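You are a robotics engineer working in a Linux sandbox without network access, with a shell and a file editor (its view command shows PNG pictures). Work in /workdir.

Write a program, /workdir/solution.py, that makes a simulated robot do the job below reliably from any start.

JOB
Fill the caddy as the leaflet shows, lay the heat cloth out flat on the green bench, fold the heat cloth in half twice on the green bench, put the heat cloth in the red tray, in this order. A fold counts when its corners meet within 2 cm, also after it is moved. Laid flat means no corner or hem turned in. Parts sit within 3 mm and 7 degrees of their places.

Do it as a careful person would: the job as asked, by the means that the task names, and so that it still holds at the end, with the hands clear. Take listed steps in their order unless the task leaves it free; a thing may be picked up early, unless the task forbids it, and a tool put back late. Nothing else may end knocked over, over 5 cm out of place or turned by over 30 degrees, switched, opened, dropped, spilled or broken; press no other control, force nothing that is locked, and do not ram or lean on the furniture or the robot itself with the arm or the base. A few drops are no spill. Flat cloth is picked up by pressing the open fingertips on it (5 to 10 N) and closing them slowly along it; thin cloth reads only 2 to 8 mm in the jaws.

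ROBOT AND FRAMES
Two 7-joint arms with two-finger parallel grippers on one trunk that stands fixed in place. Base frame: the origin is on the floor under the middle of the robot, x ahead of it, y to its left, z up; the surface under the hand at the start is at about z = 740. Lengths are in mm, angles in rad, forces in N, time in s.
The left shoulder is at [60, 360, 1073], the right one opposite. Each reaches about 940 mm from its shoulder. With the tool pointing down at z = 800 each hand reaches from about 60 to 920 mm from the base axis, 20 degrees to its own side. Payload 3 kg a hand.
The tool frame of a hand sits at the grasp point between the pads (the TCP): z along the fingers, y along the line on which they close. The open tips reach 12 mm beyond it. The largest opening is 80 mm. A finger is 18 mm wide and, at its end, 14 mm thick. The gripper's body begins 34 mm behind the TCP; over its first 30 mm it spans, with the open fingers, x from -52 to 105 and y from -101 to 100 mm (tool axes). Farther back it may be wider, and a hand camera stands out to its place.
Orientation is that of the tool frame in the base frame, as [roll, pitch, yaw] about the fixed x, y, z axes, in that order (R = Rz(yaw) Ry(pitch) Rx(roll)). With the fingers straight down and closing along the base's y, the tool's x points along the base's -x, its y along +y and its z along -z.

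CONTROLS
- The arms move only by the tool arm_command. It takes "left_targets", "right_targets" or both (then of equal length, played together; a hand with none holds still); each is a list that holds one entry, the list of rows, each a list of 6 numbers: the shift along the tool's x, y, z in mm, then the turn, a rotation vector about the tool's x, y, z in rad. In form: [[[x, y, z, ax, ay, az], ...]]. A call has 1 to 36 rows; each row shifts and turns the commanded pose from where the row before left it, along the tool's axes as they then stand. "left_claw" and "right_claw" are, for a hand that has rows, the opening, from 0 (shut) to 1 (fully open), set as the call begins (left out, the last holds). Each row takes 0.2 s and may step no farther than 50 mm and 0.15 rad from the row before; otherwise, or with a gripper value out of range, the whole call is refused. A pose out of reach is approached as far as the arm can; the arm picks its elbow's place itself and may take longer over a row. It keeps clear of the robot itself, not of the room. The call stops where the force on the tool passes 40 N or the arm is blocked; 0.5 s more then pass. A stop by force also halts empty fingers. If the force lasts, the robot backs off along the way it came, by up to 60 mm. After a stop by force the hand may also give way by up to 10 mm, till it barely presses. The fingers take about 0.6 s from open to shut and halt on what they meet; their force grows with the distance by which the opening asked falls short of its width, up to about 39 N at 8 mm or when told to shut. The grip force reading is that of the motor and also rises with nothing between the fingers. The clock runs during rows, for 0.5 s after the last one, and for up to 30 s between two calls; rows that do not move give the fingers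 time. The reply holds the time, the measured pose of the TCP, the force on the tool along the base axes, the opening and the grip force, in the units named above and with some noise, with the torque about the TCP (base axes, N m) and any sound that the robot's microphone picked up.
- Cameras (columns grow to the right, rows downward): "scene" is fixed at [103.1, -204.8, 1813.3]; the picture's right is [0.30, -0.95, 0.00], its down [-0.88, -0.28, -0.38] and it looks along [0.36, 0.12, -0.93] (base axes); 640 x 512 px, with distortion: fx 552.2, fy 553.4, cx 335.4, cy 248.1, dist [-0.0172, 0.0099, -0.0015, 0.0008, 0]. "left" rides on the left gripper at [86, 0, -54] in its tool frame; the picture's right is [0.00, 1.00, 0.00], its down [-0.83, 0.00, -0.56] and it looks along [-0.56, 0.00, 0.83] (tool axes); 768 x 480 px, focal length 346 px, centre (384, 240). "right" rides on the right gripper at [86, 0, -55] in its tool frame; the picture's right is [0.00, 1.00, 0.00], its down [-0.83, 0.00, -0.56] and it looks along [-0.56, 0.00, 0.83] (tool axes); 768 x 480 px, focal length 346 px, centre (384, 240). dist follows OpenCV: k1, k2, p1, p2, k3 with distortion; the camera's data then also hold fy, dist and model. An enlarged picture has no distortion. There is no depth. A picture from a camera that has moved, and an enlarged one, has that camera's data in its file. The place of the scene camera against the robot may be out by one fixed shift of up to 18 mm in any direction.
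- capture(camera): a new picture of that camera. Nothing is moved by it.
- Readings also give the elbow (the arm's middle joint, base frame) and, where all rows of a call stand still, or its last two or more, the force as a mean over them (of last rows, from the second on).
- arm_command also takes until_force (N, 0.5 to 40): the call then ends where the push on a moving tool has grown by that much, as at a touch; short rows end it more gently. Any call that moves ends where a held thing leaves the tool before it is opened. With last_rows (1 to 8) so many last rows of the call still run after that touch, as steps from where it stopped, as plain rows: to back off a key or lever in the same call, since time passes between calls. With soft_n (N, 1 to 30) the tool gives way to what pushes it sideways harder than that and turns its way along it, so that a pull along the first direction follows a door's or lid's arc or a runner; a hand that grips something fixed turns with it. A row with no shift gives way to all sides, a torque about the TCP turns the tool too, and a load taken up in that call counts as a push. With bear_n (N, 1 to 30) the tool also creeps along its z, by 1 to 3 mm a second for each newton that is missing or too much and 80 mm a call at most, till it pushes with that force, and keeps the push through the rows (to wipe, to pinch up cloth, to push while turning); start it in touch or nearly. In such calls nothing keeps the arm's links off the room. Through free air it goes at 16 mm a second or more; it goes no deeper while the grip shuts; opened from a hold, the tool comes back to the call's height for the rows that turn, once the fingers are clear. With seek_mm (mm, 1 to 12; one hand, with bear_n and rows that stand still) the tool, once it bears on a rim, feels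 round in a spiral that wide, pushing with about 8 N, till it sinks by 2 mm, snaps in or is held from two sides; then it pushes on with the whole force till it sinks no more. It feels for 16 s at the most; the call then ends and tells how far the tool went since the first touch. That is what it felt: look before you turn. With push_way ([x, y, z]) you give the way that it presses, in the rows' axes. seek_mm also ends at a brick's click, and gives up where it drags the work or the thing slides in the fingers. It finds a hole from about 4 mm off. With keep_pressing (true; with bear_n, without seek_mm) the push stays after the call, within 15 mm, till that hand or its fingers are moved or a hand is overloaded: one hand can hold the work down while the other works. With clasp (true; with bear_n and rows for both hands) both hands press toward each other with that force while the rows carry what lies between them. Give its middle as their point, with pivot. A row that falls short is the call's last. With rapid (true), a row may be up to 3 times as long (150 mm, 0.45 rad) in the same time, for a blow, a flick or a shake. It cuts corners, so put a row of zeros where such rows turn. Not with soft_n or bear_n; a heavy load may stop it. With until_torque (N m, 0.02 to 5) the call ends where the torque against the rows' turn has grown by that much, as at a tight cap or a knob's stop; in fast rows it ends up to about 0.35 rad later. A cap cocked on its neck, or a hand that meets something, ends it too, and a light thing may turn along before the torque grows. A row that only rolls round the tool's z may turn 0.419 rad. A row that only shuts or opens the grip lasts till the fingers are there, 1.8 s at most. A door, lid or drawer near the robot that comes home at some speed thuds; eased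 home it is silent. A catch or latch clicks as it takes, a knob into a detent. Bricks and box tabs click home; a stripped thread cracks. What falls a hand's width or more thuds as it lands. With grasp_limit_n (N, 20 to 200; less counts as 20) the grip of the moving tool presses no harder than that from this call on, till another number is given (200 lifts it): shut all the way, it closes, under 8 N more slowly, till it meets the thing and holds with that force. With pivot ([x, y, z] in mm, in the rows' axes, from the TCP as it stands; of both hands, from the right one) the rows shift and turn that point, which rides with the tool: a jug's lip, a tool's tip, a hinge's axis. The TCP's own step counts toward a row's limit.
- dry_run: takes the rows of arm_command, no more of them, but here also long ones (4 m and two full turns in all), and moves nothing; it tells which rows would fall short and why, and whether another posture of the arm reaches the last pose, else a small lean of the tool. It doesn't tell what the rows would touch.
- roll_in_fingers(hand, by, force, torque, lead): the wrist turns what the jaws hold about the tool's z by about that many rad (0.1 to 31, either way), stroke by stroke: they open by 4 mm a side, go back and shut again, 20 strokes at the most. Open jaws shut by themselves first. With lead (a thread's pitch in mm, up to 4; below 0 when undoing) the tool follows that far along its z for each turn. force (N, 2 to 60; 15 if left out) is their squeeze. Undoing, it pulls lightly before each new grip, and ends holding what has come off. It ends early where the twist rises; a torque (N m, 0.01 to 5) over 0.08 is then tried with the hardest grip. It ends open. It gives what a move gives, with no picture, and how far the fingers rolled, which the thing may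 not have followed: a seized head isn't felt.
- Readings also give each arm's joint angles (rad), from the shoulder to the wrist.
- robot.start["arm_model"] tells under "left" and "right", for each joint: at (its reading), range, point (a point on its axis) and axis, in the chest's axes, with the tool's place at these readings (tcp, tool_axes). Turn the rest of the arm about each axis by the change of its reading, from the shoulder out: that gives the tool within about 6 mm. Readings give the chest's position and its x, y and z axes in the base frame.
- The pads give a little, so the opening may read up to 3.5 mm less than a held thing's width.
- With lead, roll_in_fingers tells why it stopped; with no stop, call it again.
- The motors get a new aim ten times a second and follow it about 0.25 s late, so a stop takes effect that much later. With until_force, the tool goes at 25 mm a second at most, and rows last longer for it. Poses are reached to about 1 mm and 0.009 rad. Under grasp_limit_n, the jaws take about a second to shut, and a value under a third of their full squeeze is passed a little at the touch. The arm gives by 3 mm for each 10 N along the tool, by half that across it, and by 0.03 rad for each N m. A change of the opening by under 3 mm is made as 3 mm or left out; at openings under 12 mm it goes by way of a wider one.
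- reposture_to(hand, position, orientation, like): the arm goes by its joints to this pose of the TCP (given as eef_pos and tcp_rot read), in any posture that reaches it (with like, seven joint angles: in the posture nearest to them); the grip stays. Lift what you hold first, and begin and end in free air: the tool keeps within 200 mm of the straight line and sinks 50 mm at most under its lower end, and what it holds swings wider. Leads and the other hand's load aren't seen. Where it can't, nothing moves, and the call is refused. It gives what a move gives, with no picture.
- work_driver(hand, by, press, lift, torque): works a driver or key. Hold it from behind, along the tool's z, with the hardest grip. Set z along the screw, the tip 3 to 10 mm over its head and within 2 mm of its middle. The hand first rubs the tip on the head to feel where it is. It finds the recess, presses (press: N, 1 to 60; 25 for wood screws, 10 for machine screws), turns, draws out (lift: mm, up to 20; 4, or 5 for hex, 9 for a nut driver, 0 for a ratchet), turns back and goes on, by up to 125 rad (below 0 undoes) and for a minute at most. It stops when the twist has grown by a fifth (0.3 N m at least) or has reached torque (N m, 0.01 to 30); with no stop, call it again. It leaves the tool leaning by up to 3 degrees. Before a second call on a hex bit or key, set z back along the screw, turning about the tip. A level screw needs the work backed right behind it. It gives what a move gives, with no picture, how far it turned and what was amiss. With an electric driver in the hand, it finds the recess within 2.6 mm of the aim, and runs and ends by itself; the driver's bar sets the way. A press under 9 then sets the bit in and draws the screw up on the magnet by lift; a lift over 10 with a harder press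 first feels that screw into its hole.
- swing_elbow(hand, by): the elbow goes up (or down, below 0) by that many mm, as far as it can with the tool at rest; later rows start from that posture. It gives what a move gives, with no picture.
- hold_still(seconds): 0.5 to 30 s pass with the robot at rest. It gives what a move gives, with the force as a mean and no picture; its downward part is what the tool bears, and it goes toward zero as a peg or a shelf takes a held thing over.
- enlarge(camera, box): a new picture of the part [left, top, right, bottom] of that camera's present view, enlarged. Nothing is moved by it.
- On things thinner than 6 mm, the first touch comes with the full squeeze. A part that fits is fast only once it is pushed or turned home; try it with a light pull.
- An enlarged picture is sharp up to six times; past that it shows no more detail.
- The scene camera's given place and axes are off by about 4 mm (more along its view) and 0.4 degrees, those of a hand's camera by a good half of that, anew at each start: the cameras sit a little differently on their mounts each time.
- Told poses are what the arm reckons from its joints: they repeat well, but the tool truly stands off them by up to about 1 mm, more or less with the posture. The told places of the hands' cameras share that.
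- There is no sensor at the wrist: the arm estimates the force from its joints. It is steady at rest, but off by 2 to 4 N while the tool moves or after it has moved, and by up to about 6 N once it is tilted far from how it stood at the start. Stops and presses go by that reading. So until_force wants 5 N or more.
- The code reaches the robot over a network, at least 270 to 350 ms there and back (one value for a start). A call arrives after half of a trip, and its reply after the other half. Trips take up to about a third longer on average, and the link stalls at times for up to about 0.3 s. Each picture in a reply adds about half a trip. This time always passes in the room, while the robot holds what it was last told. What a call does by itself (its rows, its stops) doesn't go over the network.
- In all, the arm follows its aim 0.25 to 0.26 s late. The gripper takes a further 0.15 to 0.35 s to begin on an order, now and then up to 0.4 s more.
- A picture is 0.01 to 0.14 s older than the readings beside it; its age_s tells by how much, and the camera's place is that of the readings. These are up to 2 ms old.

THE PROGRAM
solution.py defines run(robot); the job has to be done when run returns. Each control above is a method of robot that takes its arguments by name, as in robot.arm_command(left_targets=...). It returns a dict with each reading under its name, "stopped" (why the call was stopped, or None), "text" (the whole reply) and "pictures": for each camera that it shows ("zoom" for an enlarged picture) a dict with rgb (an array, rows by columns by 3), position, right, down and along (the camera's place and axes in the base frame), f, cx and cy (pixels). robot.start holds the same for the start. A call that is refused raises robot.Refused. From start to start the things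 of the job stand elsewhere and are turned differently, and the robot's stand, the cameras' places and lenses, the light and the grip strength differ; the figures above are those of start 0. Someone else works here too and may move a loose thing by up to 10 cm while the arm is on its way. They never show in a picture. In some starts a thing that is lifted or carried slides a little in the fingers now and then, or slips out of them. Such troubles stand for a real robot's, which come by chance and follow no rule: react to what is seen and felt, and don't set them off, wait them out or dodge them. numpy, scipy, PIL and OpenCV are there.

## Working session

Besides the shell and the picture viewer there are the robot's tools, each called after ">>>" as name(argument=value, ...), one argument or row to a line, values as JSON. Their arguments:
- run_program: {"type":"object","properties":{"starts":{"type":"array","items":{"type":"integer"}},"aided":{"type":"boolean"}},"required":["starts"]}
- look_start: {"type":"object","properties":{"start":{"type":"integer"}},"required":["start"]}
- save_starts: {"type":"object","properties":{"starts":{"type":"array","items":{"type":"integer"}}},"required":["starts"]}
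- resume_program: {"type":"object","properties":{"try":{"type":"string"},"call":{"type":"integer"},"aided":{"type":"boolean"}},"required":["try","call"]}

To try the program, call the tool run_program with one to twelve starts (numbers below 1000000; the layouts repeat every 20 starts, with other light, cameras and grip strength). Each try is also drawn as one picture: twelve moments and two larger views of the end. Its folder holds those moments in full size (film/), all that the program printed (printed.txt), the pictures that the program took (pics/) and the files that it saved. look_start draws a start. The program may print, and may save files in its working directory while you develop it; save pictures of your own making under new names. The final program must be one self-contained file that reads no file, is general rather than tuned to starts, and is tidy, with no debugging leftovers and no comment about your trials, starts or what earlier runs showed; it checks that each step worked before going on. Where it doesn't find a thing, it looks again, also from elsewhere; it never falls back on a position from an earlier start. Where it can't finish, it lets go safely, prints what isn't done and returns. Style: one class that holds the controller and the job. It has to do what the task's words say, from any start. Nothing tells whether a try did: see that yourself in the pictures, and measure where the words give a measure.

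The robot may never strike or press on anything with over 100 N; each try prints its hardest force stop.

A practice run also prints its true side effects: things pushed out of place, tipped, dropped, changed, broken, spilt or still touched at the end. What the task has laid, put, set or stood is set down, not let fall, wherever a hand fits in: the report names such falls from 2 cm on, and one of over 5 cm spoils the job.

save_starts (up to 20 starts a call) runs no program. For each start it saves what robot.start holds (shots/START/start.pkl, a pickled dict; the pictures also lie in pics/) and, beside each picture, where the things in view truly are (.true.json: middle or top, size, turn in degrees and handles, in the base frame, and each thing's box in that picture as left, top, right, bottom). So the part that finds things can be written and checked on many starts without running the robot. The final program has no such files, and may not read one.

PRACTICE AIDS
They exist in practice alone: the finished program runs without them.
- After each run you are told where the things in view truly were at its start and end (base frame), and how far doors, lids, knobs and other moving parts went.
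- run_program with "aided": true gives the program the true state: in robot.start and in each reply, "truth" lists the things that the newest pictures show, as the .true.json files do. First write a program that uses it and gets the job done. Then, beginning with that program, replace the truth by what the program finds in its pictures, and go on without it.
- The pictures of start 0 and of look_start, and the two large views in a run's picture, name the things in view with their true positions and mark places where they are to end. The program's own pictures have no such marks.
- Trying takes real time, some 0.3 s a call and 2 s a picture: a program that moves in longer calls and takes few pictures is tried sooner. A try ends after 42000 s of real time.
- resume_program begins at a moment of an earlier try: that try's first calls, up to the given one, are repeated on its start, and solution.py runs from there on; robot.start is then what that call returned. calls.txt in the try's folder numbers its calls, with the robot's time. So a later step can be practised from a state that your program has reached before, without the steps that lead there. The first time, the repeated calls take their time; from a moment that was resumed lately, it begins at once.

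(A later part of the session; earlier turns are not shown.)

```bash
cd /workdir && cat src/35_cloth_plans.py
```

```text
# ---------------------------------------------------------------- planning for the cloth
# A pinch has a place, an opening, and the direction along which it raises a ridge of cloth.

FINGERTIP = np.array([0.0, 0.0, 12.0])
HANG = 1120.0   # height from which the cloth hangs free
STAND = 160.0   # x of the front of the robot's own stand


def hem_pinch(cloth, hold, side):
    """The pinch that takes a hold by its hem ahead (side 1) or back (-1). It is worth more on flat cloth.

    One fingertip stands on the bench, and the other draws the hem up against it.
    """
    hem = hold.hems[int(side < 0)]
    inward = across(hem) * side
    place = hold.place + hem * (hold.angle < 125) * (INSET + max(90 - hold.angle, 0) / 3)
    edge = (cloth.outline - place) @ np.transpose([hem, inward])
    place = place + inward * (15 + 18 * hold.deep + edge[(np.abs(edge) < (11, 6)).all(1), 1].min(initial=0))
    under = place + grid((-7, -7), (8, 30), 7).reshape(-1, 2) @ [hem, inward]
    heights = np.where(value_at(cloth, cloth.mask, under) > 0.5, value_at(cloth, cloth.heights, under), 25)
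    return Record(place=place, along=bearing(hem), opening=39 + 3 * hold.deep, roll=0.0 if hold.deep else 2.0 * side, kind='corner' if hold.angle < 125 else 'hem',
                  worth=hold.worth * np.interp(np.percentile(heights, 70), (5, 12, 25), (1, 0.7, 0.3)))


def hand_points(pose):
    """Points on the bulky parts of a hand."""
    body = [(x, y, -z) for x in (-27, 27) for y in range(-100, 101, 25) for z in (35, 100)]
    rest = [(x, 0, -z) for x in (-52, 106) for z in (48, 100)] + [(*point, -180) for point in ring(58, 12)[0]]
    return pose[:3] + orientation(pose).apply(body + rest)


def hands_apart(rows):
    """Whether the hands keep clear of each other in each row of their poses."""
    return all(clearance(one, 80, hand_points(other))[0] > 18 for row in rows for one, other in combinations(row, 2))


def crowding(poses):
    """By how much a hand lacks room from the other arm."""
    return sum(max(200 - norm(np.linspace(SHOULDERS[hand][:2], pose[:2], 12)[:-2] - poses[OTHER[hand]][:2]).min(), 0)
               for hand, pose in poses.items() if OTHER[hand] in poses)


def bench_poses(hand, place, yaw, roll, opening, points, liked=0.0):
    """The poses with the fingertips on the bench that are in reach and clear, with their costs.

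    The best, with room and near the pitch that is liked, come first.
    """
    poses = np.array([
        pose_with(FINGERTIP, at(place, BENCH + np.abs(np.sin(np.radians([pitch, roll]))) @ (9, opening / 2 + 12)),
                  tool_pose(place, 0, yaw, pitch, roll)) for pitch in (0, -8, 8, -16, 16, -24, 24, 32)])
    poses = poses[np.maximum(strain(hand, poses), strain(hand, raised(poses, 900))) < 0]
    rooms = clearance(poses, opening, points[norm(points[:, :2] - place) < 300], closing=True) if len(poses) else []
    return sorted(((pose, 0.25 * abs(pose[4] - liked) + 0.7 * max(15 - room, 0))
                   for pose, room in zip(poses, rooms) if room > 5), key=lambda each: each[1])


def bench_pose(*arguments):
    """The best of these poses, or None, with its cost."""
    return next(iter(bench_poses(*arguments)), (None, np.inf))


def air_pose(hand, place, height, yaw, wish=(0, 0)):
    """A pose in the air, with its pitch and roll as near to a wish as the arm's reach allows."""
    leans = sorted(product(range(-40, 41, 10), repeat=2), key=lambda lean: np.hypot(*lean))
    poses = np.array([tool_pose(place, height, yaw, *np.add(wish, lean)) for lean in leans])
    return poses[np.maximum(strain(hand, poses), 0).argmin()]


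def room_along(path, opening, points):
    """How near the hand comes to any of the points on its way through the poses."""
    return clearance(np.linspace(path[:-1], path[1:], 8).reshape(-1, 6), opening, points).min()


def laying_path(hand, place, yaw, back, height, points, pitch=0.0):
    """The slanting way on which a hand lays hanging cloth down at a place, or None if it has no room.

    It is shallow at first, so that the lower hem trails and is not rolled under.
    """
    for end, _ in bench_poses(hand, place, yaw, 0, 54, points, pitch):
        path = np.array([air_pose(hand, place + back * share, 765 + (height - 765) * rise, yaw, end[4:])
                         for share, rise in ((1, 1), (0.92, 0.96), (0.66, 0.85), (0.45, 0.55), (0.22, 0.26))]
                        + [end + np.r_[10 * unit(back), 13, 0, 0, 0], end + (0, 0, 5, 0, 0, 0)])
        if room_along(np.vstack([path, raised(end, 900)]), 36, points) > 10:
            return path
    return None


def facing(station):
    """The poses of hands that face each other at a station: (x, y, height, direction, distance).

    When they are close together, their wrists lean apart.
    """
    x, y, height, angle, span = station
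    lean = (np.interp(span, (170, 260), (-12, 0)), 0)
    return {hand: air_pose(hand, (x, y) - heading(angle + yaw) * span / 2, height, angle + yaw, lean)
            for hand, yaw in OUTWARD.items()}


def station_of(poses):
    left, right = poses['left'], poses['right']
    return np.r_[(left + right)[:3] / 2, wrap(bearing(left - right) - 90), norm((left - right)[:2])]


def swinging_paths(poses, stations):
    """The ways of both hands from their poses through stations. They come to face each other by the first."""
    stations = np.vstack([station_of(poses), stations])
    paths = {hand: [pose] for hand, pose in poses.items()}
    for index, (start, end) in enumerate(zip(stations, stations[1:])):
        count = int(max(norm(end[:3] - start[:3]) / 90, abs(end[3] - start[3]) / 15)) + 1
        for share in np.arange(1, count + 1) / count:
            for hand, pose in facing(start + (end - start) * share).items():
                if index == 0:
                    pose[3:] += (1 - share) * (poses[hand] - facing(start)[hand])[3:]
                paths[hand].append(pose)
    return {hand: np.array(path) for hand, path in paths.items()}


def lifting_paths(poses, square):
    """The ways on which one or both hands lift the cloth from their pinches, till it hangs over the work square."""
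    poses = {hand: raised(pose, max(pose[2], 860)) for hand, pose in poses.items()}
    if len(poses) == 1:
        return {hand: np.array([pose, air_pose(hand, (pose[:2] + square[:2]) / 2, 1100, pose[3]),
                                air_pose(hand, square[:2], 1200, square[2])]) for hand, pose in poses.items()}
    *middle, _, angle, span = station_of(poses)
    span = min(span, max(span - 20, 150))
    return swinging_paths(poses, [(*(middle + square[:2]) / 2, 1050, angle, span), (*square[:2], HANG, square[2], span)])


def pinch_plans(pinches, points):
    """Ways to make one or two pinches, best first: the pose of each hand, its pinch, and a cost."""
    plans = []
    for hands in (['left', 'right'], ['right', 'left']):
        held = dict(zip(hands, pinches))
        if len(held) == 2 and unit(held['left'].place - held['right'].place)[1] < -0.1:
            continue
        options = []
        for hand, pinch in held.items():
            other = held.get(OTHER[hand])
            line = bearing(other.place - pinch.place) if other else pinch.along
            natural = OUTWARD[hand] + wrap(line - OUTWARD[hand]) + wrap(pinch.along - line)
            options.append([
                [(pose, cost + 0.08 * abs(turn) * bool(other) + 4 * (wrap(line - OUTWARD[hand] + 20) / 90) ** 2)
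                 for pose, cost in bench_poses(hand, pinch.place, natural + turn, pinch.roll * (-1 if turn else 1),
                                               pinch.opening, points)] for turn in (0, -180, 180)])
        for leans in product(*options):
            for choice in sorted(product(*leans), key=lambda choice: sum(cost for _, cost in choice)):
                poses, costs = zip(*choice)
                if len(poses) == 1 or clearance(poses[0], 80, hand_points(poses[1]))[0] > 20:
                    poses = dict(zip(hands, poses))
                    plans.append(Record(poses=poses, pinches=held, cost=sum(costs) + 0.5 * crowding(poses)))
                    break
    return sorted(plans, key=lambda plan: plan.cost)


def hem_choices(cloth, holds):
    """Pinches at two holds that seem to be on one hem, or else at one hold, with their worth."""
    firsts, seconds = ([(hold, hem_pinch(cloth, hold, side)) for hold in holds] for side in (1, -1))
    choices = [(pinch.worth - 1, [pinch]) for _, pinch in firsts + seconds]
    for (first, one), (second, other) in product(firsts, seconds):
        hem, span = (second.along - first.along) % (2.0 * len(cloth.outline)), norm(second.place - first.place)
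        if hem < CLOTH + 50 and norm(other.place - one.place) > 135:
            choices.append((one.worth + other.worth + np.interp(hem / span, (1.3, 1.8), (0.8, 0)) - (first.vain and second.vain)
                            + np.interp(span, (150, 230, 305, 318, 342, 360), (0, 0.2, 0.25, 0.45, 0.45, -0.4)), [one, other]))
    return choices


def bundle_choices(cloth, holds, released):
    """Pinches that open a bundle which was let go at one or two places, with their worth.

    What trailed farthest is a true corner. The bundle is stretched between that and the end by which it was held.
    """
    pinches = [(norm(np.subtract(released, hold.place)).min(), hem_pinch(cloth, hold, side)) for hold in holds for side in (1, -1)]
    length = max(reach for reach, _ in pinches)
    tips = [(pinch.worth / 2 + (reach - length) / 100, pinch) for reach, pinch in pinches]
    return [(worth - 1, [tip]) for worth, tip in tips] + [
        (worth + end.worth / 2 - reach / 200, [end, tip])
        for (worth, tip), (reach, end) in product(tips, pinches) if norm(tip.place - end.place) > 150]


def spreading_plans(choices, square, points):
    """Ways to make the pinches of one of the choices and lift the cloth, best first."""
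    choices = sorted(choices, key=lambda choice: -choice[0])
    for first in range(0, len(choices), 8):
        plans = [(plan.cost - 70 * worth, plan) for worth, pinches in choices[first:first + 8]
                 for plan in pinch_plans(pinches, points)[:3]]
        for _, plan in sorted(plans, key=lambda each: each[0])[:6]:
            plan.paths = lifting_paths(plan.poses, square)
            if hands_apart(zip(*plan.paths.values())):
                yield plan


def pat(ahead, rise):
    """Stations (ahead, rise) at which shut fingertips come down gently to a rise and stay there a while."""
    return [(ahead, rise + more) for more in (2, 1.1, 0.4, 0, 0, 0)]


def track(place, way, stations):
    """The points, with their heights over the bench, of stations (ahead, rise) from a place on."""
    return np.array([np.r_[place + way * ahead, rise] for ahead, rise in stations])


def smoothing_path(pose, way):
    """The way of shut fingertips that presses a hem flat which was let go at a pose, and draws the cloth taut."""
    stations = [(-10, 22), (-12, 12), (-17, 6)] + pat(-20, 0.7) + [(12, 0.9), (12, 0.9)]
    return pose + np.pad(track(0, way, stations), ((0, 0), (0, 3)))


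def stroking(flaw):
    """The track of shut fingertips that opens what is turned in on top: a light stroke that lingers on its crease."""
    creases = [spot for spot in (-24, -15, -6, 3, 12) if min(flaw.lack, 20) - 30 < spot < flaw.lack - 3]
    pats = [station for spot in creases for station in pat(spot, 1.4) + [(spot, 3.4)]]
    return track(flaw.place, flaw.way, [(-flaw.lack - 30, 3.4)] + pats + [(flaw.lack + 14, 3.4)])


def pressing(flaw):
    """The track of shut fingertips that draws out a tent or a pleat, which would roll under if stroked.

    The ridge of a tent is pressed inward and down, first beside the flaw, where it is more open.
    """
    if flaw.lack >= 20:
        return track(flaw.place, flaw.way, [(-20, 12)] + pat(-20, 0.5) + [(min(flaw.lack, 40) - 18, 0.5)])
    ridge, height = min(1.2 * flaw.lack - 18, 0), max(flaw.height, 8)
    press = [(ridge, height + 6), (ridge - 1, height), (0.3 * ridge - 12, 0.55 * height)] + pat(-17, 0.7)
    pull = [(flaw.lack * share - 17, 0.9) for share in (0.25, 0.5, 0.75, 1, 1, 1)]
    return np.vstack([track(flaw.place + flaw.hem * 24, flaw.way, press + [(-17, height + 6)]),
                      track(flaw.place, flaw.way, press + pull)])


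def rubbing_plans(cloth, spots, way, points):
    """Ways to lead shut fingertips along a track, best first. Where it can, the other hand pins an open cloth."""
    inside = cloth.cells[grown(cloth.mask, -20)]
    pins = [(inside[norm(inside - spots[0, :2] + turned(way, turn) * distance).argmin()], abs(turn) / 5)
            for turn, distance in product((0, -35, 35), (170, 230)) if cloth.share > 0.7]
    plans = []
    for pin, cost in pins + [(None, 100)]:
        tips = [Record(place=spot, along=bearing(way * side), opening=0, roll=0.0, kind='rub')
                for spot, side in ((spots[-1, :2], -1), (pin, 1)) if spot is not None]
        for plan in pinch_plans(tips, points)[:3]:
            plan.hand, *others = plan.poses
            plan.track = plan.poses[plan.hand] + np.pad(spots - at(spots[-1], 0), ((0, 0), (0, 3)))
            start = plan.poses[plan.hand] = plan.track[0] + (0, 0, 1.2, 0, 0, 0)
            plan.cost += cost
            if clearance(start, 0, points)[0] > 5 and all(
                    clearance(start, 0, hand_points(plan.poses[other]))[0] > 20 for other in others):
                plans.append(plan)
    return sorted(plans, key=lambda plan: plan.cost)


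def halving_paths(poses, place):
    """Each hand's way to lift the cloth, lay it at a pose, and press the new crease forward and flat.

    The way down is shallow at first, so that the hems trail, and then drags the layers no more.
    """
    stations = [(-240, 196), (-240, 171), (-82, 110), (-38, 60), (-7, 20), (0, 7),
                (2, 26), (4, 18), (11, 13), (16, 8), (19, 2), (19, 2), (19, 2), (19, 9)]
    left, right = poses['left'], poses['right']
    middle, turn = (left + right)[:2] / 2, wrap(place[2] + 90 - bearing(left - right), 180)
    return {hand: np.array([pose + (0, 0, 196, 0, 0, 0)] + [
        np.r_[placed((65 + ahead, 0), place) + turned(pose[:2] - middle, turn), pose[2:] + (rise, turn, 0, 0)]
        for ahead, rise in stations]) for hand, pose in poses.items()}


def ridge_pinch(middle, inward):
    """The pinch that raises a ridge square to a hem."""
    return Record(place=middle + inward * 15, along=bearing(inward), kind='fold', opening=45, roll=0.0)


def halving_plans(middles, upper, lengthwise, room_at, points, quarterings):
    """Ways to pinch both ends of a middle line of the flat cloth and lay it folded at a place, best first.

    That line best has the direction lengthwise, and the half toward the way upper is best on top.
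    The crease ends up where there are quarterings for it.
    """
    def line(plan):
        return bearing(plan.poses['left'] - plan.poses['right'])

    area = np.vstack([ring(1.0, 40, square=True)[0], (0, 0)]) * (CLOTH / 4 + 45, CLOTH / 2) - (45, 0)
    plans = [plan for ends in (middles[::2], middles[1::2])
             for plan in pinch_plans([ridge_pinch(end, unit(other - end)) for end, other in (ends, ends[::-1])], points)[:3]]
    for plan in sorted(plans, key=lambda plan: (abs(wrap(line(plan) - lengthwise, 180)) > 45, plan.cost)):
        facing_angle = line(plan) - 90
        for side in (0, 180) if heading(facing_angle) @ (upper - 0.1) < 0 else (180, 0):
            angles = facing_angle + side + np.array([0, -20, 20, -45, 45, -70, 70, -89, 89])
            ways = ((place, halving_paths(plan.poses, place))
                    for place in resting_places(room_at, area, angles[np.abs(wrap(angles - 85)) < 125], (500, -70)))
            free = ((place, paths) for place, paths in ways if all(
                strain(hand, path).max() < 0 and room_along(path[2:7], 40, points) > 10 for hand, path in paths.items())
                and any(quarterings(placed((CLOTH / 4 + 10, 0), place), -heading(place[2]))))
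            for place, paths in islice(free, 3):
                yield Record(**vars(plan), place=place, paths=paths, turn=wrap(place[2] - facing_angle, 180))


def drawing_twist(bench):
    """How far to the left of its way the second crease faces while the cloth is drawn. The way bends to that side."""
    return -45 if bench[:, 0].min() - STAND > 100 else 45


def drawing_track(edge, descent, run, turn):
    """Stations (x, y, rise, direction, tilt) that draw a hanging cloth up over the bench's edge at a pose.

    After a descent (ahead, rise, tilt) they run across the bench and turn, with the cloth trailing like a cart.
    """
    skew, turns = 55 * np.sign(turn), np.linspace(0, turn, 8)
    arc = (run, 0) - 183 * np.sign(turn) * across(heading(skew + turns) - heading(skew))
    stations = np.array([(ahead, 0, rise, 0, tilt) for ahead, rise, tilt in descent + [(140, 16, 0)]]
                        + [(*place, 28, angle, 0) for place, angle in zip(arc, turns)]
                        + [(*arc[-1] + heading(turn) * 6, 27, turn, 0)])
    return np.column_stack([placed(stations[:, :2], edge), stations[:, 2:] + (0, edge[2], 0)])


def drawing_tracks(bench, tray, room_at):
    """Tracks over an edge of the bench that end with the cloth pointing at the tray, with their costs.

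    Where the robot's stand leaves no room at the front edge, they go over the right one.
    There the hand tilts, so as to reach out under the hand rail.
    """
    front, right = bench.min(0)
    if drawing_twist(bench) < 0:
        out = -min(60, (front - STAND) / 2)
        descent = [(out, 265, 0), (out, 130, 0), (out, 31, 0), (out + 15, 16, 0), (20, 16, 0)]
        lanes = (480, 70), (440, 70), (400, 70), (370, 70), (345, 65), (330, 60), (315, 55), (300, 50)
        tracks = [(abs(beside - 400) / 20 - 0.5 * turn - 0.3 * run, drawing_track((front, tray[1] + beside, 0), descent, run, -turn))
                  for beside, turn in lanes for run in (325, 295, 265)]
    else:
        descent = [(130, 265, 0), (50, 255, 80), (-58, 240, 80), (-58, 178, 80), (-100, 140, 60), (-80, 80, 38),
                   (-45, 35, 24), (-10, 22, 18), (50, 16, 0)]
        tracks = [(-0.1 * (behind + run) - 0.5 * turn, drawing_track((tray[0] + behind, right, 90), descent, run, turn))
                  for behind in (320, 290, 260) for run, turn in ((505, 110), (470, 110), (450, 100), (420, 90))]
    diamond = turned(ring(CLOTH / 4, 16, square=True)[0], 45) - (100, 0)
    return [(cost + max(10 - min(room_at(placed(diamond, pose)).min() for pose in track[-10:, [0, 1, 3]]), 0), track)
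            for cost, track in tracks]


def drawing(track, twist, lean):
    """The poses of a hand along a track, and those that then bend the held corner up into a fin.

    The new crease faces a twist to the left of the way, and for the fin the hand turns to that.
    """
    end, angle = track[-1, :2], track[-1, 3]
    leans = Rotation.from_euler('YZY', [(tilt, -2 * twist, lean - 45) for tilt in track[:, 4]], degrees=True)
    lay = np.array([pose_with(FINGERTIP, at(place, BENCH + rise), tool_pose(place, 0, *angles + (direction, 0, 0)))
                    for (*place, rise, direction, _), angles in zip(track, leans.as_euler('ZYX', degrees=True))])
    bend = np.array([pose_with(FINGERTIP, at(end + heading(angle + twist) * ahead, BENCH + rise),
                               lay[-1] + np.r_[0, 0, 0, twist, 45, 0] * share)
                     for ahead, rise, share in ((4, 17, 0.25), (8, 10.4, 0.5), (8, 9.4, 0.75), (8, 8.4, 1), (5, 7.4, 1))])
    return Record(lay=lay, bend=bend, twist=twist, place=np.r_[end - heading(angle) * 88, angle])


def quartering_plans(middle, inward, twist, tracks, points):
    """Ways for the right hand to take a halved cloth by the middle of its crease and lead it along a track, best first.

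    The hand begins with a lean away from the cloth, and turns by 45 degrees as it rises. So the cloth hangs flat,
    folded again, with all its corners lowest. Drawn over an edge, its layers stay taut and do not shift on each other.
    """
    spot, plans = middle + inward * 17, []
    for lean, turns in product((22, 11, 33, 0), (0, 360)):
        pinch = pose_with(FINGERTIP, at(spot, BENCH + 3.4), tool_pose(spot, 0, bearing(-inward) + turns, lean))
        lift = pinch + [np.r_[inward * 30, 120, 0, -10, 0], np.r_[inward * 140, 265, 0, -45, 0]]
        if strain('right', np.vstack([pinch, raised(pinch, 900), lift])).max() > 0 or clearance(pinch, 42, points)[0] < 8:
            continue
        for cost, track in tracks:
            way = drawing(track, twist, lean)
            path = np.vstack([lift, way.lay, way.bend])
            slack = -strain('right', np.vstack([pinch, path])).max()
            if slack > 0:
                plans.append(Record(**vars(way), poses={'right': pinch}, paths={'right': path},
                                    pinches={'right': Record(place=spot, along=bearing(inward), opening=42)},
                                    cost=cost + 2 * abs(lean - 22) - min(slack, 40) / 2))
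    return (plan for plan in sorted(plans, key=lambda plan: plan.cost)
            if room_along(np.vstack([plan.lay[-12:], plan.bend[1::3]]), 30, points) > 10)


def stowing_path(grip, angle, tray):
    """The way on which a hand draws the folded cloth, whose diagonal has an angle, square into the tray.

    The cloth trails like a cart, and the hand turns with it. It never hangs, so its layers stay together.
    """
    knots = np.repeat(grip[:2] + grid((-240, -240), (241, 241), 20).reshape(-1, 2), 4, 0)
    corners = tray[2] + np.resize([-135, -45, 45, 135], len(knots))
    shares = np.linspace(0, 1, 21)[:, None, None]
    points = (1 - shares) ** 2 * grip[:2] + 2 * shares * (1 - shares) * knots + shares ** 2 * (tray[:2] + heading(corners) * 80)
    steps, turns, skews = np.diff(points, axis=0), [0 * corners], []
    for step in steps:
        skews.append(wrap(bearing(step.T) - angle - turns[-1]))
        turns.append(turns[-1] + np.degrees(np.sin(np.radians(skews[-1])) * norm(step) / 150))
    rises = np.minimum(3 + norm(points - grip[:2]), 60)
    paths = grip + np.dstack([points - grip[:2], rises, turns, 0 * points])
    costs = (np.abs(wrap(angle + turns[-1] - corners)) + 0.15 * np.abs(skews).max(0) + 0.02 * norm(steps).sum(0)
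             + np.maximum(strain('right', paths.reshape(-1, 6)), 0).reshape(rises.shape).max(0))
    path = paths[1:, costs.argmin()]
    return np.vstack([path, path[-1] + np.r_[heading(corners[costs.argmin()]) * 22, -54, 0, 0, 0]])


def stowing_plans(foot, outward, angle, tray, sunk):
    """Ways for the right hand to take the folded cloth by a fin, and to draw it into the tray, best first.

    To sweep up a fin that has sunk, the outer finger goes down to the bench.
    """
    plans = []
    for turn in range(-450, 451, 180):
        grip = tool_pose(foot, BENCH + 17.5, bearing(outward) + turn)
        start = grip + np.r_[outward * 7, -1.5 - 1.5 * sunk, 0, 0, 6 * sunk * np.sign(wrap(turn))]
        path = stowing_path(grip, angle, tray)
        if clearance(start, 46, tray_points(tray))[0] > 2:
            plans.append(Record(poses={'right': start}, paths={'right': path}, grip=grip,
                                pinches={'right': Record(place=foot, along=bearing(outward) + 90, opening=46)},
                                cost=strain('right', path).max() + 0.3 * np.abs(path[:, 3] - 45).max()))
    return sorted(plans, key=lambda plan: plan.cost)[:2]


def resting_places(room_at, area, angles, wish):
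    """Poses near a wish at which the points of an area have room, best first; early angles are liked better."""
    centres = grid((310, -330), (800, 200), 20).reshape(-1, 2)
    found = []
    for rank, angle in enumerate(angles):
        room = room_at(centres[:, None] + turned(area, angle)).min(1)
        costs = 0.1 * norm(centres - wish) + 2 * rank + np.interp(room, (-200, 15, 35, 70), (700, 40, 8, 0))
        found += [(cost, np.append(centre, angle)) for cost, centre in zip(costs, centres)]
    return [pose for _, pose in sorted(found, key=lambda each: each[0])[:250]]


def work_square(room_at, points):
    """The pose at which the spread cloth has most room while both hands reach its corners."""
    centres = grid((330, -330), (800, 200), 10).reshape(-1, 2)
    area = np.vstack([ring(1.0, 56, square=True)[0], grid((-1, -1), (1.1, 1.1), 0.4).reshape(-1, 2)]) * CLOTH / 2
    spots = {hand: np.array([(-1, y), (1, y)]) * (CLOTH / 2 - INSET) for hand, y in (('left', 1), ('right', -1))}
    found = []
    for angle in range(-30, 31, 5):
        room = room_at(centres[:, None] + turned(area, angle)).min(1)
        cost = 0.2 * abs(angle) + np.interp(room, (-200, 15, 35, 70), (700, 25, 5, 0))
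        for hand, corners in spots.items():
            level = norm(centres[:, None] + turned(corners, angle) - SHOULDERS[hand][:2])
            cost += 0.15 * np.maximum(level.max(1) - 680, 0) + 0.15 * np.maximum(350 - level.min(1), 0)
        found += [(cost[index], np.append(centres[index], angle)) for index in np.argsort(cost)[:40]]

    def full_cost(candidate):
        cost, pose = candidate
        return cost + sum(min(bench_pose(hand, place, OUTWARD[hand] + pose[2], 0, 40, points)[1], 40)
                          for hand, corners in spots.items() for place in placed(corners, pose))

    return min(sorted(found, key=lambda candidate: candidate[0])[:200], key=full_cost)[1]
```

>>> run_program(
  starts=[480,481,482,483,484,485,486,487,488,489,490,491],
  aided=true,
)

```text
start 480: the program ran to its end; ended at 941 s after 401 calls; force stops 0; side effects: none; picture: runs/166_start480/film.png
truly, at the start (base frame, mm): wooden caddy middle [434.0, 250.0, 757.0], turned 25.0 degrees; green stringer tube middle [587.0, 342.0, 797.0], turned -82.0 degrees; red stringer tube middle [608.0, 216.0, 797.0], turned -75.0 degrees; blue stringer tube middle [428.0, 53.0, 797.0], turned -102.0 degrees; black stringer tube middle [591.0, 126.0, 797.0], turned -124.0 degrees; short candle middle [283.0, 350.0, 779.0], turned -97.0 degrees; short candle middle [257.0, 141.0, 779.0], turned -62.0 degrees; candle block middle [532.0, 37.0, 765.0], turned -132.0 degrees; glue bottle middle [347.0, -111.0, 784.0], turned 85.0 degrees; heat cloth middle [491.0, -115.0, 759.0], its own corners [[451.0, -11.0, 741.0], [424.0, -156.0, 753.0], [492.0, -268.0, 753.0], [606.0, -71.0, 741.0]], 37% lying open; green bench top [570.0, -107.0, 740.0], turned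 90.0 degrees; leaflet middle [771.0, 85.0, 873.0], turned -80.0 degrees; red tray middle [440.0, -485.0, 755.0], turned -90.0 degrees
truly, at the end (base frame, mm): wooden caddy middle [429.0, 245.0, 757.0], turned 20.0 degrees; green stringer tube middle [479.0, 293.0, 805.0], turned -87.0 degrees; red stringer tube middle [360.0, 250.0, 805.0], turned -81.0 degrees; blue stringer tube middle [439.0, 279.0, 805.0], turned -110.0 degrees; black stringer tube middle [400.0, 264.0, 805.0], turned -129.0 degrees; short candle middle [421.0, 212.0, 787.0], turned -121.0 degrees; short candle middle [383.0, 198.0, 787.0], turned -69.0 degrees; candle block middle [458.0, 226.0, 773.0], turned -159.0 degrees; glue bottle middle [495.0, 239.0, 792.0], turned 85.0 degrees; heat cloth middle [442.0, -492.0, 747.0], its own corners [[527.0, -417.0, 750.0], [522.0, -412.0, 749.0], [526.0, -418.0, 747.0], [532.0, -424.0, 745.0]], 26% lying open; green bench top [570.0, -107.0, 740.0], turned 90.0 degrees; kit tray top [441.0, -484.0, 744.0], turned -90.0 degrees; red tray middle [441.0, -484.0, 755.0], turned -90.0 degrees

start 481: the program ran to its end; ended at 1091 s after 450 calls; force stops 2, the hardest at 55 N; side effects: none; picture: runs/166_start481/film.png
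truly, at the start (base frame, mm): wooden caddy middle [622.0, 442.0, 757.0], turned 170.0 degrees; green stringer tube middle [615.0, 309.0, 797.0], turned -89.0 degrees; red stringer tube middle [674.0, 297.0, 797.0], turned -68.0 degrees; blue stringer tube middle [591.0, 164.0, 797.0], turned -65.0 degrees; black stringer tube middle [718.0, 58.0, 797.0], turned -79.0 degrees; short candle middle [504.0, 272.0, 779.0], turned -123.0 degrees; short candle middle [383.0, 342.0, 779.0], turned -121.0 degrees; candle block middle [603.0, 235.0, 765.0], turned 101.0 degrees; glue bottle middle [425.0, 175.0, 784.0], turned -49.0 degrees; heat cloth middle [546.0, -106.0, 760.0], its own corners [[539.0, -5.0, 741.0], [491.0, -136.0, 753.0], [505.0, -260.0, 762.0], [667.0, -60.0, 741.0]], 37% lying open; green bench top [670.0, -57.0, 740.0], turned 90.0 degrees; kit tray top [540.0, -435.0, 744.0], turned -90.0 degrees; red tray middle [540.0, -435.0, 755.0], turned -90.0 degrees; square loop stringer middle [645.0, 822.0, 758.0], turned -90.0 degrees
truly, at the end (base frame, mm): wooden caddy middle [623.0, 440.0, 757.0], turned 170.0 degrees; green stringer tube middle [556.0, 422.0, 805.0], turned -93.0 degrees; red stringer tube middle [681.0, 401.0, 805.0], turned -67.0 degrees; blue stringer tube middle [598.0, 415.0, 805.0], turned -58.0 degrees; black stringer tube middle [639.0, 409.0, 805.0], turned -80.0 degrees; short candle middle [647.0, 464.0, 787.0], turned -100.0 degrees; short candle middle [688.0, 458.0, 787.0], turned -90.0 degrees; candle block middle [609.0, 470.0, 773.0], turned 171.0 degrees; glue bottle middle [569.0, 477.0, 792.0], turned -48.0 degrees; heat cloth middle [457.0, 29.0, 740.0], its own corners [[589.0, 216.0, 741.0], [313.0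, 161.0, 693.0], [339.0, -153.0, 741.0], [642.0, -111.0, 741.0]], 92% lying open; green bench top [670.0, -57.0, 740.0], turned 90.0 degrees; kit tray top [541.0, -435.0, 744.0], turned -90.0 degrees; red tray middle [541.0, -435.0, 755.0], turned -90.0 degrees

start 482: the program ran to its end; ended at 1073 s after 454 calls; force stops 0; side effects: none; picture: runs/166_start482/film.png
truly, at the start (base frame, mm): wooden caddy middle [596.0, 366.0, 757.0], turned 86.0 degrees; green stringer tube middle [702.0, 461.0, 797.0], turned -86.0 degrees; red stringer tube middle [698.0, 403.0, 797.0], turned -86.0 degrees; blue stringer tube middle [703.0, 346.0, 797.0], turned -56.0 degrees; black stringer tube middle [728.0, 124.0, 797.0], turned -104.0 degrees; short candle middle [531.0, 549.0, 779.0], turned -94.0 degrees; short candle middle [591.0, 498.0, 779.0], turned -55.0 degrees; candle block middle [506.0, 127.0, 765.0], turned -53.0 degrees; glue bottle middle [572.0, 576.0, 784.0], turned -100.0 degrees; heat cloth middle [589.0, 22.0, 760.0], its own corners [[553.0, 127.0, 747.0], [508.0, 3.0, 746.0], [546.0, -110.0, 741.0], [729.0, 63.0, 741.0]], 34% lying open; green bench top [720.0, 43.0, 740.0], turned 90.0 degrees; kit tray top [590.0, -335.0, 744.0], turned -90.0 degrees; red tray middle [590.0, -335.0, 755.0], turned -90.0 degrees; leaflet middle [875.0, 408.0, 873.0], turned -97.0 degrees
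truly, at the end (base frame, mm): wooden caddy middle [597.0, 366.0, 757.0], turned 86.0 degrees; green stringer tube middle [573.0, 431.0, 805.0], turned -86.0 degrees; red stringer tube middle [565.0, 305.0, 805.0], turned -84.0 degrees; blue stringer tube middle [570.0, 389.0, 805.0], turned -55.0 degrees; black stringer tube middle [567.0, 347.0, 805.0], turned -103.0 degrees; short candle middle [620.0, 304.0, 787.0], turned -92.0 degrees; short candle middle [623.0, 345.0, 787.0], turned -86.0 degrees; candle block middle [626.0, 382.0, 773.0], turned -94.0 degrees; glue bottle middle [629.0, 424.0, 792.0], turned -99.0 degrees; heat cloth middle [658.0, 23.0, 742.0], its own corners [[533.0, 205.0, 741.0], [463.0, -95.0, 741.0], [768.0, -160.0, 743.0], [827.0, 103.0, 752.0]], 84% lying open; green bench top [720.0, 43.0, 740.0], turned 90.0 degrees; kit tray top [588.0, -335.0, 744.0], turned -90.0 degrees; red tray middle [588.0, -335.0, 755.0], turned -90.0 degrees

start 483: the program ran to its end; ended at 1097 s after 490 calls; force stops 0; side effects: none; picture: runs/166_start483/film.png
truly, at the start (base frame, mm): wooden caddy middle [455.0, 296.0, 757.0], turned -107.0 degrees; green stringer tube middle [437.0, 440.0, 797.0], turned -109.0 degrees; red stringer tube middle [579.0, 364.0, 797.0], turned -104.0 degrees; blue stringer tube middle [564.0, 216.0, 797.0], turned -107.0 degrees; black stringer tube middle [669.0, 171.0, 797.0], turned -62.0 degrees; short candle middle [345.0, 414.0, 779.0], turned -54.0 degrees; short candle middle [427.0, 501.0, 779.0], turned -60.0 degrees; candle block middle [261.0, 315.0, 765.0], turned -32.0 degrees; glue bottle middle [310.0, 158.0, 784.0], turned 168.0 degrees; heat cloth middle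 [496.0, 13.0, 762.0], its own corners [[455.0, 98.0, 749.0], [431.0, -33.0, 743.0], [518.0, -133.0, 741.0], [519.0, 81.0, 741.0]], 29% lying open; green bench top [570.0, 43.0, 740.0], turned 90.0 degrees; leaflet middle [714.0, 423.0, 873.0], turned -91.0 degrees
truly, at the end (base frame, mm): wooden caddy middle [457.0, 298.0, 757.0], turned -108.0 degrees; green stringer tube middle [464.0, 230.0, 805.0], turned -113.0 degrees; red stringer tube middle [502.0, 350.0, 805.0], turned -105.0 degrees; blue stringer tube middle [477.0, 270.0, 805.0], turned -111.0 degrees; black stringer tube middle [490.0, 309.0, 805.0], turned -65.0 degrees; short candle middle [448.0, 364.0, 787.0], turned 25.0 degrees; short candle middle [435.0, 325.0, 787.0], turned -90.0 degrees; candle block middle [424.0, 290.0, 773.0], turned -108.0 degrees; glue bottle middle [412.0, 249.0, 792.0], turned 151.0 degrees; heat cloth middle [427.0, -89.0, 745.0], its own corners [[349.0, 132.0, 760.0], [516.0, -127.0, 741.0], [410.0, -146.0, 743.0], [612.0, -62.0, 741.0]], 54% lying open; green bench top [570.0, 43.0, 740.0], turned 90.0 degrees; kit tray top [440.0, -337.0, 744.0], turned -90.0 degrees; red tray middle [440.0, -337.0, 755.0], turned -90.0 degrees; leaflet middle [714.0, 423.0, 873.0], turned -91.0 degrees
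A fold did not come out true. Spreading the cloth anew.

start 484: the program ran to its end; ended at 972 s after 422 calls; force stops 1, the hardest at 46 N; side effects: none; picture: runs/166_start484/film.png
truly, at the start (base frame, mm): wooden caddy middle [451.0, 182.0, 757.0], turned 85.0 degrees; green stringer tube middle [710.0, 236.0, 797.0], turned -69.0 degrees; red stringer tube middle [616.0, 190.0, 797.0], turned -118.0 degrees; blue stringer tube middle [639.0, 237.0, 797.0], turned -107.0 degrees; black stringer tube middle [556.0, 89.0, 797.0], turned -58.0 degrees; short candle middle [382.0, 335.0, 779.0], turned -106.0 degrees; short candle middle [522.0, 311.0, 779.0], turned -74.0 degrees; candle block middle [358.0, 236.0, 765.0], turned 84.0 degrees; glue bottle middle [470.0, 465.0, 784.0], turned 47.0 degrees; heat cloth middle [550.0, -50.0, 760.0], its own corners [[518.0, 44.0, 748.0], [477.0, -81.0, 742.0], [569.0, -206.0, 741.0], [650.0, 25.0, 741.0]], 32% lying open; green bench top [670.0, -57.0, 740.0], turned 90.0 degrees; kit tray top [540.0, -435.0, 744.0], turned -90.0 degrees; leaflet middle [847.0, 226.0, 873.0], turned -92.0 degrees; red tray middle [540.0, -435.0, 755.0], turned -90.0 degrees
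truly, at the end (base frame, mm): wooden caddy middle [451.0, 181.0, 757.0], turned 85.0 degrees; green stringer tube middle [429.0, 247.0, 805.0], turned -70.0 degrees; red stringer tube middle [417.0, 121.0, 805.0], turned -118.0 degrees; blue stringer tube middle [425.0, 204.0, 805.0], turned -106.0 degrees; black stringer tube middle [421.0, 163.0, 805.0], turned -58.0 degrees; short candle middle [477.0, 159.0, 787.0], turned -135.0 degrees; short candle middle [473.0, 118.0, 787.0], turned -74.0 degrees; candle block middle [480.0, 197.0, 773.0], turned 84.0 degrees; glue bottle middle [484.0, 237.0, 792.0], turned 47.0 degrees; heat cloth middle [531.0, -427.0, 747.0], its own corners [[604.0, -340.0, 746.0], [600.0, -337.0, 750.0], [595.0, -337.0, 752.0], [600.0, -339.0, 745.0]], 26% lying open; green bench top [670.0, -57.0, 740.0], turned 90.0 degrees; kit tray top [541.0, -434.0, 744.0], turned -88.0 degrees; red tray middle [541.0, -434.0, 755.0], turned -88.0 degrees

start 485: the program ran to its end; ended at 1063 s after 484 calls; force stops 1, the hardest at 50 N; side effects: none; picture: runs/166_start485/film.png
truly, at the start (base frame, mm): wooden caddy middle [531.0, 165.0, 757.0], turned 81.0 degrees; green stringer tube middle [609.0, 420.0, 797.0], turned -71.0 degrees; red stringer tube middle [620.0, 305.0, 797.0], turned -116.0 degrees; blue stringer tube middle [691.0, 158.0, 797.0], turned -70.0 degrees; black stringer tube middle [665.0, 112.0, 797.0], turned -74.0 degrees; short candle middle [464.0, 464.0, 779.0], turned -91.0 degrees; short candle middle [431.0, 255.0, 779.0], turned -122.0 degrees; candle block middle [650.0, 478.0, 765.0], turned 20.0 degrees; glue bottle middle [556.0, 418.0, 784.0], turned -143.0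 degrees; heat cloth middle [563.0, -28.0, 759.0], its own corners [[559.0, 71.0, 750.0], [470.0, -29.0, 741.0], [527.0, -171.0, 741.0], [660.0, -26.0, 741.0]], 38% lying open; green bench top [670.0, -7.0, 740.0], turned 90.0 degrees; kit tray top [540.0, -385.0, 744.0], turned -90.0 degrees; leaflet middle [833.0, 195.0, 873.0], turned -88.0 degrees; red tray middle [540.0, -385.0, 755.0], turned -90.0 degrees
truly, at the end (base frame, mm): wooden caddy middle [530.0, 160.0, 757.0], turned 80.0 degrees; green stringer tube middle [513.0, 227.0, 805.0], turned -72.0 degrees; red stringer tube middle [490.0, 102.0, 805.0], turned -117.0 degrees; blue stringer tube middle [505.0, 185.0, 805.0], turned -70.0 degrees; black stringer tube middle [498.0, 144.0, 805.0], turned -76.0 degrees; short candle middle [546.0, 96.0, 787.0], turned -91.0 degrees; short candle middle [553.0, 136.0, 787.0], turned -62.0 degrees; candle block middle [560.0, 173.0, 773.0], turned 80.0 degrees; glue bottle middle [567.0, 214.0, 792.0], turned -144.0 degrees; heat cloth middle [537.0, -390.0, 747.0], its own corners [[613.0, -307.0, 749.0], [614.0, -306.0, 751.0], [609.0, -305.0, 757.0], [612.0, -306.0, 745.0]], 26% lying open; green bench top [670.0, -7.0, 740.0], turned 90.0 degrees; kit tray top [541.0, -389.0, 744.0], turned -90.0 degrees; red tray middle [541.0, -389.0, 755.0], turned -90.0 degrees

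start 486: the program ran to its end; ended at 787 s after 363 calls; force stops 0; side effects: none; picture: runs/166_start486/film.png
truly, at the start (base frame, mm): wooden caddy middle [446.0, 227.0, 757.0], turned -84.0 degrees; green stringer tube middle [590.0, 392.0, 797.0], turned -123.0 degrees; red stringer tube middle [572.0, 202.0, 797.0], turned -84.0 degrees; blue stringer tube middle [609.0, 295.0, 797.0], turned -84.0 degrees; black stringer tube middle [630.0, 222.0, 797.0], turned -128.0 degrees; short candle middle [398.0, 441.0, 779.0], turned -66.0 degrees; short candle middle [311.0, 361.0, 779.0], turned -79.0 degrees; candle block middle [589.0, 520.0, 765.0], turned -144.0 degrees; glue bottle middle [323.0, 151.0, 784.0], turned 113.0 degrees; heat cloth middle [581.0, -35.0, 758.0], its own corners [[565.0, 28.0, 741.0], [535.0, -104.0, 752.0], [598.0, -187.0, 741.0], [690.0, 72.0, 741.0]], 37% lying open; green bench top [620.0, -7.0, 740.0], turned 90.0 degrees; kit tray top [490.0, -385.0, 744.0], turned -90.0 degrees; red tray middle [490.0, -385.0, 755.0], turned -90.0 degrees; leaflet middle [806.0, 272.0, 873.0], turned -97.0 degrees
truly, at the end (base frame, mm): wooden caddy middle [444.0, 230.0, 757.0], turned -84.0 degrees; green stringer tube middle [479.0, 171.0, 805.0], turned -122.0 degrees; red stringer tube middle [466.0, 296.0, 805.0], turned -83.0 degrees; blue stringer tube middle [474.0, 212.0, 805.0], turned -84.0 degrees; black stringer tube middle [469.0, 254.0, 805.0], turned -128.0 degrees; short candle middle [414.0, 246.0, 787.0], turned -122.0 degrees; short candle middle [410.0, 287.0, 787.0], turned 134.0 degrees; candle block middle [419.0, 209.0, 773.0], turned -173.0 degrees; glue bottle middle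 [422.0, 168.0, 792.0], turned 113.0 degrees; heat cloth middle [491.0, -386.0, 748.0], its own corners [[571.0, -305.0, 750.0], [562.0, -301.0, 745.0], [564.0, -301.0, 747.0], [574.0, -308.0, 747.0]], 27% lying open; green bench top [620.0, -7.0, 740.0], turned 90.0 degrees; kit tray top [492.0, -385.0, 744.0], turned -90.0 degrees; red tray middle [492.0, -385.0, 755.0], turned -90.0 degrees

start 487: the program ran to its end; ended at 1063 s after 455 calls; force stops 0; side effects: none; picture: runs/166_start487/film.png
truly, at the start (base frame, mm): wooden caddy middle [425.0, 160.0, 757.0], turned -64.0 degrees; green stringer tube middle [485.0, 374.0, 797.0], turned -63.0 degrees; red stringer tube middle [594.0, 285.0, 797.0], turned -114.0 degrees; blue stringer tube middle [574.0, 229.0, 797.0], turned -60.0 degrees; black stringer tube middle [554.0, 113.0, 797.0], turned -92.0 degrees; short candle middle [424.0, 359.0, 779.0], turned -79.0 degrees; short candle middle [279.0, 314.0, 779.0], turned -125.0 degrees; candle block middle [618.0, 75.0, 765.0], turned 82.0 degrees; glue bottle middle [508.0, 303.0, 784.0], turned 15.0 degrees; heat cloth middle [498.0, -114.0, 763.0], its own corners [[503.0, -34.0, 741.0], [423.0, -134.0, 741.0], [492.0, -257.0, 741.0], [569.0, -38.0, 741.0]], 26% lying open; green bench top [570.0, -57.0, 740.0], turned 90.0 degrees; kit tray top [440.0, -435.0, 744.0], turned -90.0 degrees; leaflet middle [774.0, 292.0, 873.0], turned -85.0 degrees; red tray middle [440.0, -435.0, 755.0], turned -90.0 degrees
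truly, at the end (base frame, mm): wooden caddy middle [422.0, 163.0, 757.0], turned -65.0 degrees; green stringer tube middle [474.0, 118.0, 805.0], turned -63.0 degrees; red stringer tube middle [421.0, 232.0, 805.0], turned -114.0 degrees; blue stringer tube middle [457.0, 156.0, 805.0], turned -60.0 degrees; black stringer tube middle [438.0, 194.0, 805.0], turned -92.0 degrees; short candle middle [388.0, 168.0, 787.0], turned -120.0 degrees; short candle middle [371.0, 205.0, 787.0], turned 140.0 degrees; candle block middle [405.0, 133.0, 773.0], turned 116.0 degrees; glue bottle middle [422.0, 97.0, 792.0], turned 15.0 degrees; heat cloth middle [539.0, -174.0, 745.0], its own corners [[621.0, 23.0, 756.0], [351.0, -75.0, 741.0], [429.0, -318.0, 741.0], [677.0, -243.0, 777.0]], 77% lying open; green bench top [570.0, -57.0, 740.0], turned 90.0 degrees; kit tray top [440.0, -435.0, 744.0], turned -90.0 degrees; red tray middle [440.0, -435.0, 755.0], turned -90.0 degrees; leaflet middle [774.0, 292.0, 873.0], turned -85.0 degrees

start 488: the program ran to its end; ended at 1042 s after 461 calls; force stops 0; side effects: none; picture: runs/166_start488/film.png
truly, at the start (base frame, mm): wooden caddy middle [492.0, 326.0, 757.0], turned -89.0 degrees; green stringer tube middle [668.0, 486.0, 797.0], turned -87.0 degrees; red stringer tube middle [721.0, 427.0, 797.0], turned -87.0 degrees; blue stringer tube middle [665.0, 398.0, 797.0], turned -61.0 degrees; black stringer tube middle [650.0, 316.0, 797.0], turned -108.0 degrees; short candle middle [441.0, 580.0, 779.0], turned -115.0 degrees; short candle middle [352.0, 464.0, 779.0], turned -64.0 degrees; candle block middle [693.0, 231.0, 765.0], turned -144.0 degrees; glue bottle middle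 [551.0, 538.0, 784.0], turned -169.0 degrees; heat cloth middle [561.0, 25.0, 758.0], its own corners [[534.0, 115.0, 741.0], [492.0, -28.0, 741.0], [585.0, -119.0, 741.0], [669.0, 106.0, 741.0]], 33% lying open; green bench top [670.0, 93.0, 740.0], turned 90.0 degrees; kit tray top [540.0, -285.0, 744.0], turned -90.0 degrees; red tray middle [540.0, -285.0, 755.0], turned -90.0 degrees
truly, at the end (base frame, mm): wooden caddy middle [491.0, 328.0, 757.0], turned -89.0 degrees; green stringer tube middle [520.0, 266.0, 805.0], turned -86.0 degrees; red stringer tube middle [518.0, 391.0, 805.0], turned -86.0 degrees; blue stringer tube middle [518.0, 307.0, 805.0], turned -61.0 degrees; black stringer tube middle [518.0, 349.0, 805.0], turned -107.0 degrees; short candle middle [461.0, 387.0, 787.0], turned -113.0 degrees; short candle middle [462.0, 346.0, 787.0], turned -155.0 degrees; candle block middle [463.0, 309.0, 773.0], turned -178.0 degrees; glue bottle middle [463.0, 266.0, 792.0], turned -168.0 degrees; heat cloth middle [634.0, -7.0, 754.0], its own corners [[497.0, 151.0, 741.0], [567.0, 40.0, 765.0], [730.0, -188.0, 744.0], [559.0, -47.0, 741.0]], 35% lying open; green bench top [670.0, 93.0, 740.0], turned 90.0 degrees; kit tray top [543.0, -284.0, 744.0], turned -90.0 degrees; red tray middle [543.0, -284.0, 755.0], turned -90.0 degrees
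A fold did not come out true. Spreading the cloth anew.

start 489: the program ran to its end; ended at 820 s after 368 calls; force stops 0; side effects: none; picture: runs/166_start489/film.png
truly, at the start (base frame, mm): wooden caddy middle [580.0, 441.0, 757.0], turned 126.0 degrees; green stringer tube middle [741.0, 432.0, 797.0], turned -65.0 degrees; red stringer tube middle [730.0, 391.0, 797.0], turned -91.0 degrees; blue stringer tube middle [643.0, 191.0, 797.0], turned -107.0 degrees; black stringer tube middle [755.0, 119.0, 797.0], turned -72.0 degrees; short candle middle [448.0, 495.0, 779.0], turned -93.0 degrees; short candle middle [440.0, 378.0, 779.0], turned -80.0 degrees; candle block middle [577.0, 227.0, 765.0], turned -7.0 degrees; glue bottle middle [508.0, 84.0, 784.0], turned -35.0 degrees; heat cloth middle [610.0, 59.0, 759.0], its own corners [[569.0, 108.0, 741.0], [542.0, 26.0, 744.0], [646.0, -66.0, 741.0], [699.0, 174.0, 741.0]], 32% lying open; green bench top [720.0, 43.0, 740.0], turned 90.0 degrees; kit tray top [590.0, -335.0, 744.0], turned -90.0 degrees; red tray middle [590.0, -335.0, 755.0], turned -90.0 degrees; leaflet middle [911.0, 369.0, 873.0], turned -88.0 degrees
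truly, at the end (base frame, mm): wooden caddy middle [582.0, 439.0, 757.0], turned 125.0 degrees; green stringer tube middle [522.0, 474.0, 805.0], turned -65.0 degrees; red stringer tube middle [595.0, 372.0, 805.0], turned -91.0 degrees; blue stringer tube middle [546.0, 440.0, 805.0], turned -107.0 degrees; black stringer tube middle [571.0, 405.0, 805.0], turned -73.0 degrees; short candle middle [616.0, 439.0, 787.0], turned -143.0 degrees; short candle middle [639.0, 406.0, 787.0], turned -78.0 degrees; candle block middle [594.0, 471.0, 773.0], turned 35.0 degrees; glue bottle middle [570.0, 505.0, 792.0], turned 0.0 degrees; heat cloth middle [586.0, -331.0, 748.0], its own corners [[667.0, -251.0, 755.0], [653.0, -243.0, 745.0], [651.0, -243.0, 747.0], [671.0, -255.0, 754.0]], 27% lying open; green bench top [720.0, 43.0, 740.0], turned 90.0 degrees; kit tray top [590.0, -333.0, 744.0], turned -90.0 degrees; red tray middle [590.0, -333.0, 755.0], turned -90.0 degrees

start 490: the program ran to its end; ended at 1074 s after 450 calls; force stops 0; side effects: none; picture: runs/166_start490/film.png
truly, at the start (base frame, mm): wooden caddy middle [469.0, 394.0, 757.0], turned 88.0 degrees; green stringer tube middle [564.0, 405.0, 797.0], turned -91.0 degrees; red stringer tube middle [566.0, 348.0, 797.0], turned -87.0 degrees; blue stringer tube middle [515.0, 185.0, 797.0], turned -56.0 degrees; black stringer tube middle [507.0, 238.0, 797.0], turned -64.0 degrees; short candle middle [290.0, 386.0, 779.0], turned -112.0 degrees; short candle middle [366.0, 433.0, 779.0], turned -116.0 degrees; candle block middle [412.0, 204.0, 765.0], turned -146.0 degrees; glue bottle middle [269.0, 276.0, 784.0], turned 101.0 degrees; heat cloth middle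 [508.0, -64.0, 759.0], its own corners [[496.0, -2.0, 741.0], [446.0, -122.0, 747.0], [509.0, -206.0, 741.0], [565.0, 8.0, 741.0]], 30% lying open; green bench top [570.0, -7.0, 740.0], turned 90.0 degrees; kit tray top [440.0, -385.0, 744.0], turned -90.0 degrees; leaflet middle [708.0, 362.0, 873.0], turned -87.0 degrees; red tray middle [440.0, -385.0, 755.0], turned -90.0 degrees
truly, at the end (base frame, mm): wooden caddy middle [468.0, 390.0, 757.0], turned 88.0 degrees; green stringer tube middle [442.0, 455.0, 805.0], turned 173.0 degrees; red stringer tube middle [437.0, 329.0, 805.0], turned -88.0 degrees; blue stringer tube middle [440.0, 412.0, 805.0], turned -59.0 degrees; black stringer tube middle [438.0, 371.0, 805.0], turned -61.0 degrees; short candle middle [493.0, 329.0, 787.0], turned -113.0 degrees; short candle middle [494.0, 370.0, 787.0], turned -118.0 degrees; candle block middle [497.0, 408.0, 773.0], turned 177.0 degrees; glue bottle middle [498.0, 450.0, 792.0], turned 149.0 degrees; heat cloth middle [528.0, -89.0, 741.0], its own corners [[335.0, 35.0, 755.0], [395.0, -271.0, 741.0], [724.0, -219.0, 741.0], [649.0, 100.0, 753.0]], 98% lying open; green bench top [570.0, -7.0, 740.0], turned 90.0 degrees; kit tray top [440.0, -386.0, 744.0], turned -90.0 degrees; red tray middle [440.0, -386.0, 755.0], turned -90.0 degrees; leaflet middle [709.0, 362.0, 873.0], turned -87.0 degrees

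start 491: the program ran to its end; ended at 981 s after 422 calls; force stops 0; side effects: none; picture: runs/166_start491/film.png
truly, at the start (base frame, mm): wooden caddy middle [476.0, 293.0, 757.0], turned -123.0 degrees; green stringer tube middle [583.0, 456.0, 797.0], turned -56.0 degrees; red stringer tube middle [595.0, 357.0, 797.0], turned -89.0 degrees; blue stringer tube middle [631.0, 309.0, 797.0], turned -107.0 degrees; black stringer tube middle [658.0, 125.0, 797.0], turned -72.0 degrees; short candle middle [480.0, 460.0, 779.0], turned -117.0 degrees; short candle middle [383.0, 448.0, 779.0], turned -62.0 degrees; candle block middle [485.0, 511.0, 765.0], turned 169.0 degrees; glue bottle middle [303.0, 305.0, 784.0], turned 95.0 degrees; heat cloth middle [565.0, -33.0, 759.0], its own corners [[544.0, 47.0, 741.0], [512.0, -82.0, 743.0], [588.0, -185.0, 741.0], [664.0, 34.0, 741.0]], 37% lying open; green bench top [620.0, 43.0, 740.0], turned 90.0 degrees; kit tray top [490.0, -335.0, 744.0], turned -90.0 degrees; leaflet middle [787.0, 378.0, 873.0], turned -83.0 degrees; red tray middle [490.0, -335.0, 755.0], turned -90.0 degrees
truly, at the end (base frame, mm): wooden caddy middle [480.0, 298.0, 757.0], turned -123.0 degrees; green stringer tube middle [469.0, 230.0, 805.0], turned -55.0 degrees; red stringer tube middle [537.0, 336.0, 805.0], turned -87.0 degrees; blue stringer tube middle [491.0, 265.0, 805.0], turned -96.0 degrees; black stringer tube middle [514.0, 301.0, 805.0], turned -71.0 degrees; short candle middle [466.0, 330.0, 787.0], turned -171.0 degrees; short candle middle [489.0, 363.0, 787.0], turned -68.0 degrees; candle block middle [446.0, 298.0, 773.0], turned 148.0 degrees; glue bottle middle [424.0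, 264.0, 792.0], turned -38.0 degrees; heat cloth middle [482.0, -335.0, 747.0], its own corners [[558.0, -250.0, 747.0], [558.0, -251.0, 749.0], [556.0, -249.0, 757.0], [555.0, -250.0, 745.0]], 26% lying open; green bench top [620.0, 43.0, 740.0], turned 90.0 degrees; kit tray top [490.0, -339.0, 744.0], turned -90.0 degrees; red tray middle [490.0, -339.0, 755.0], turned -90.0 degrees
```

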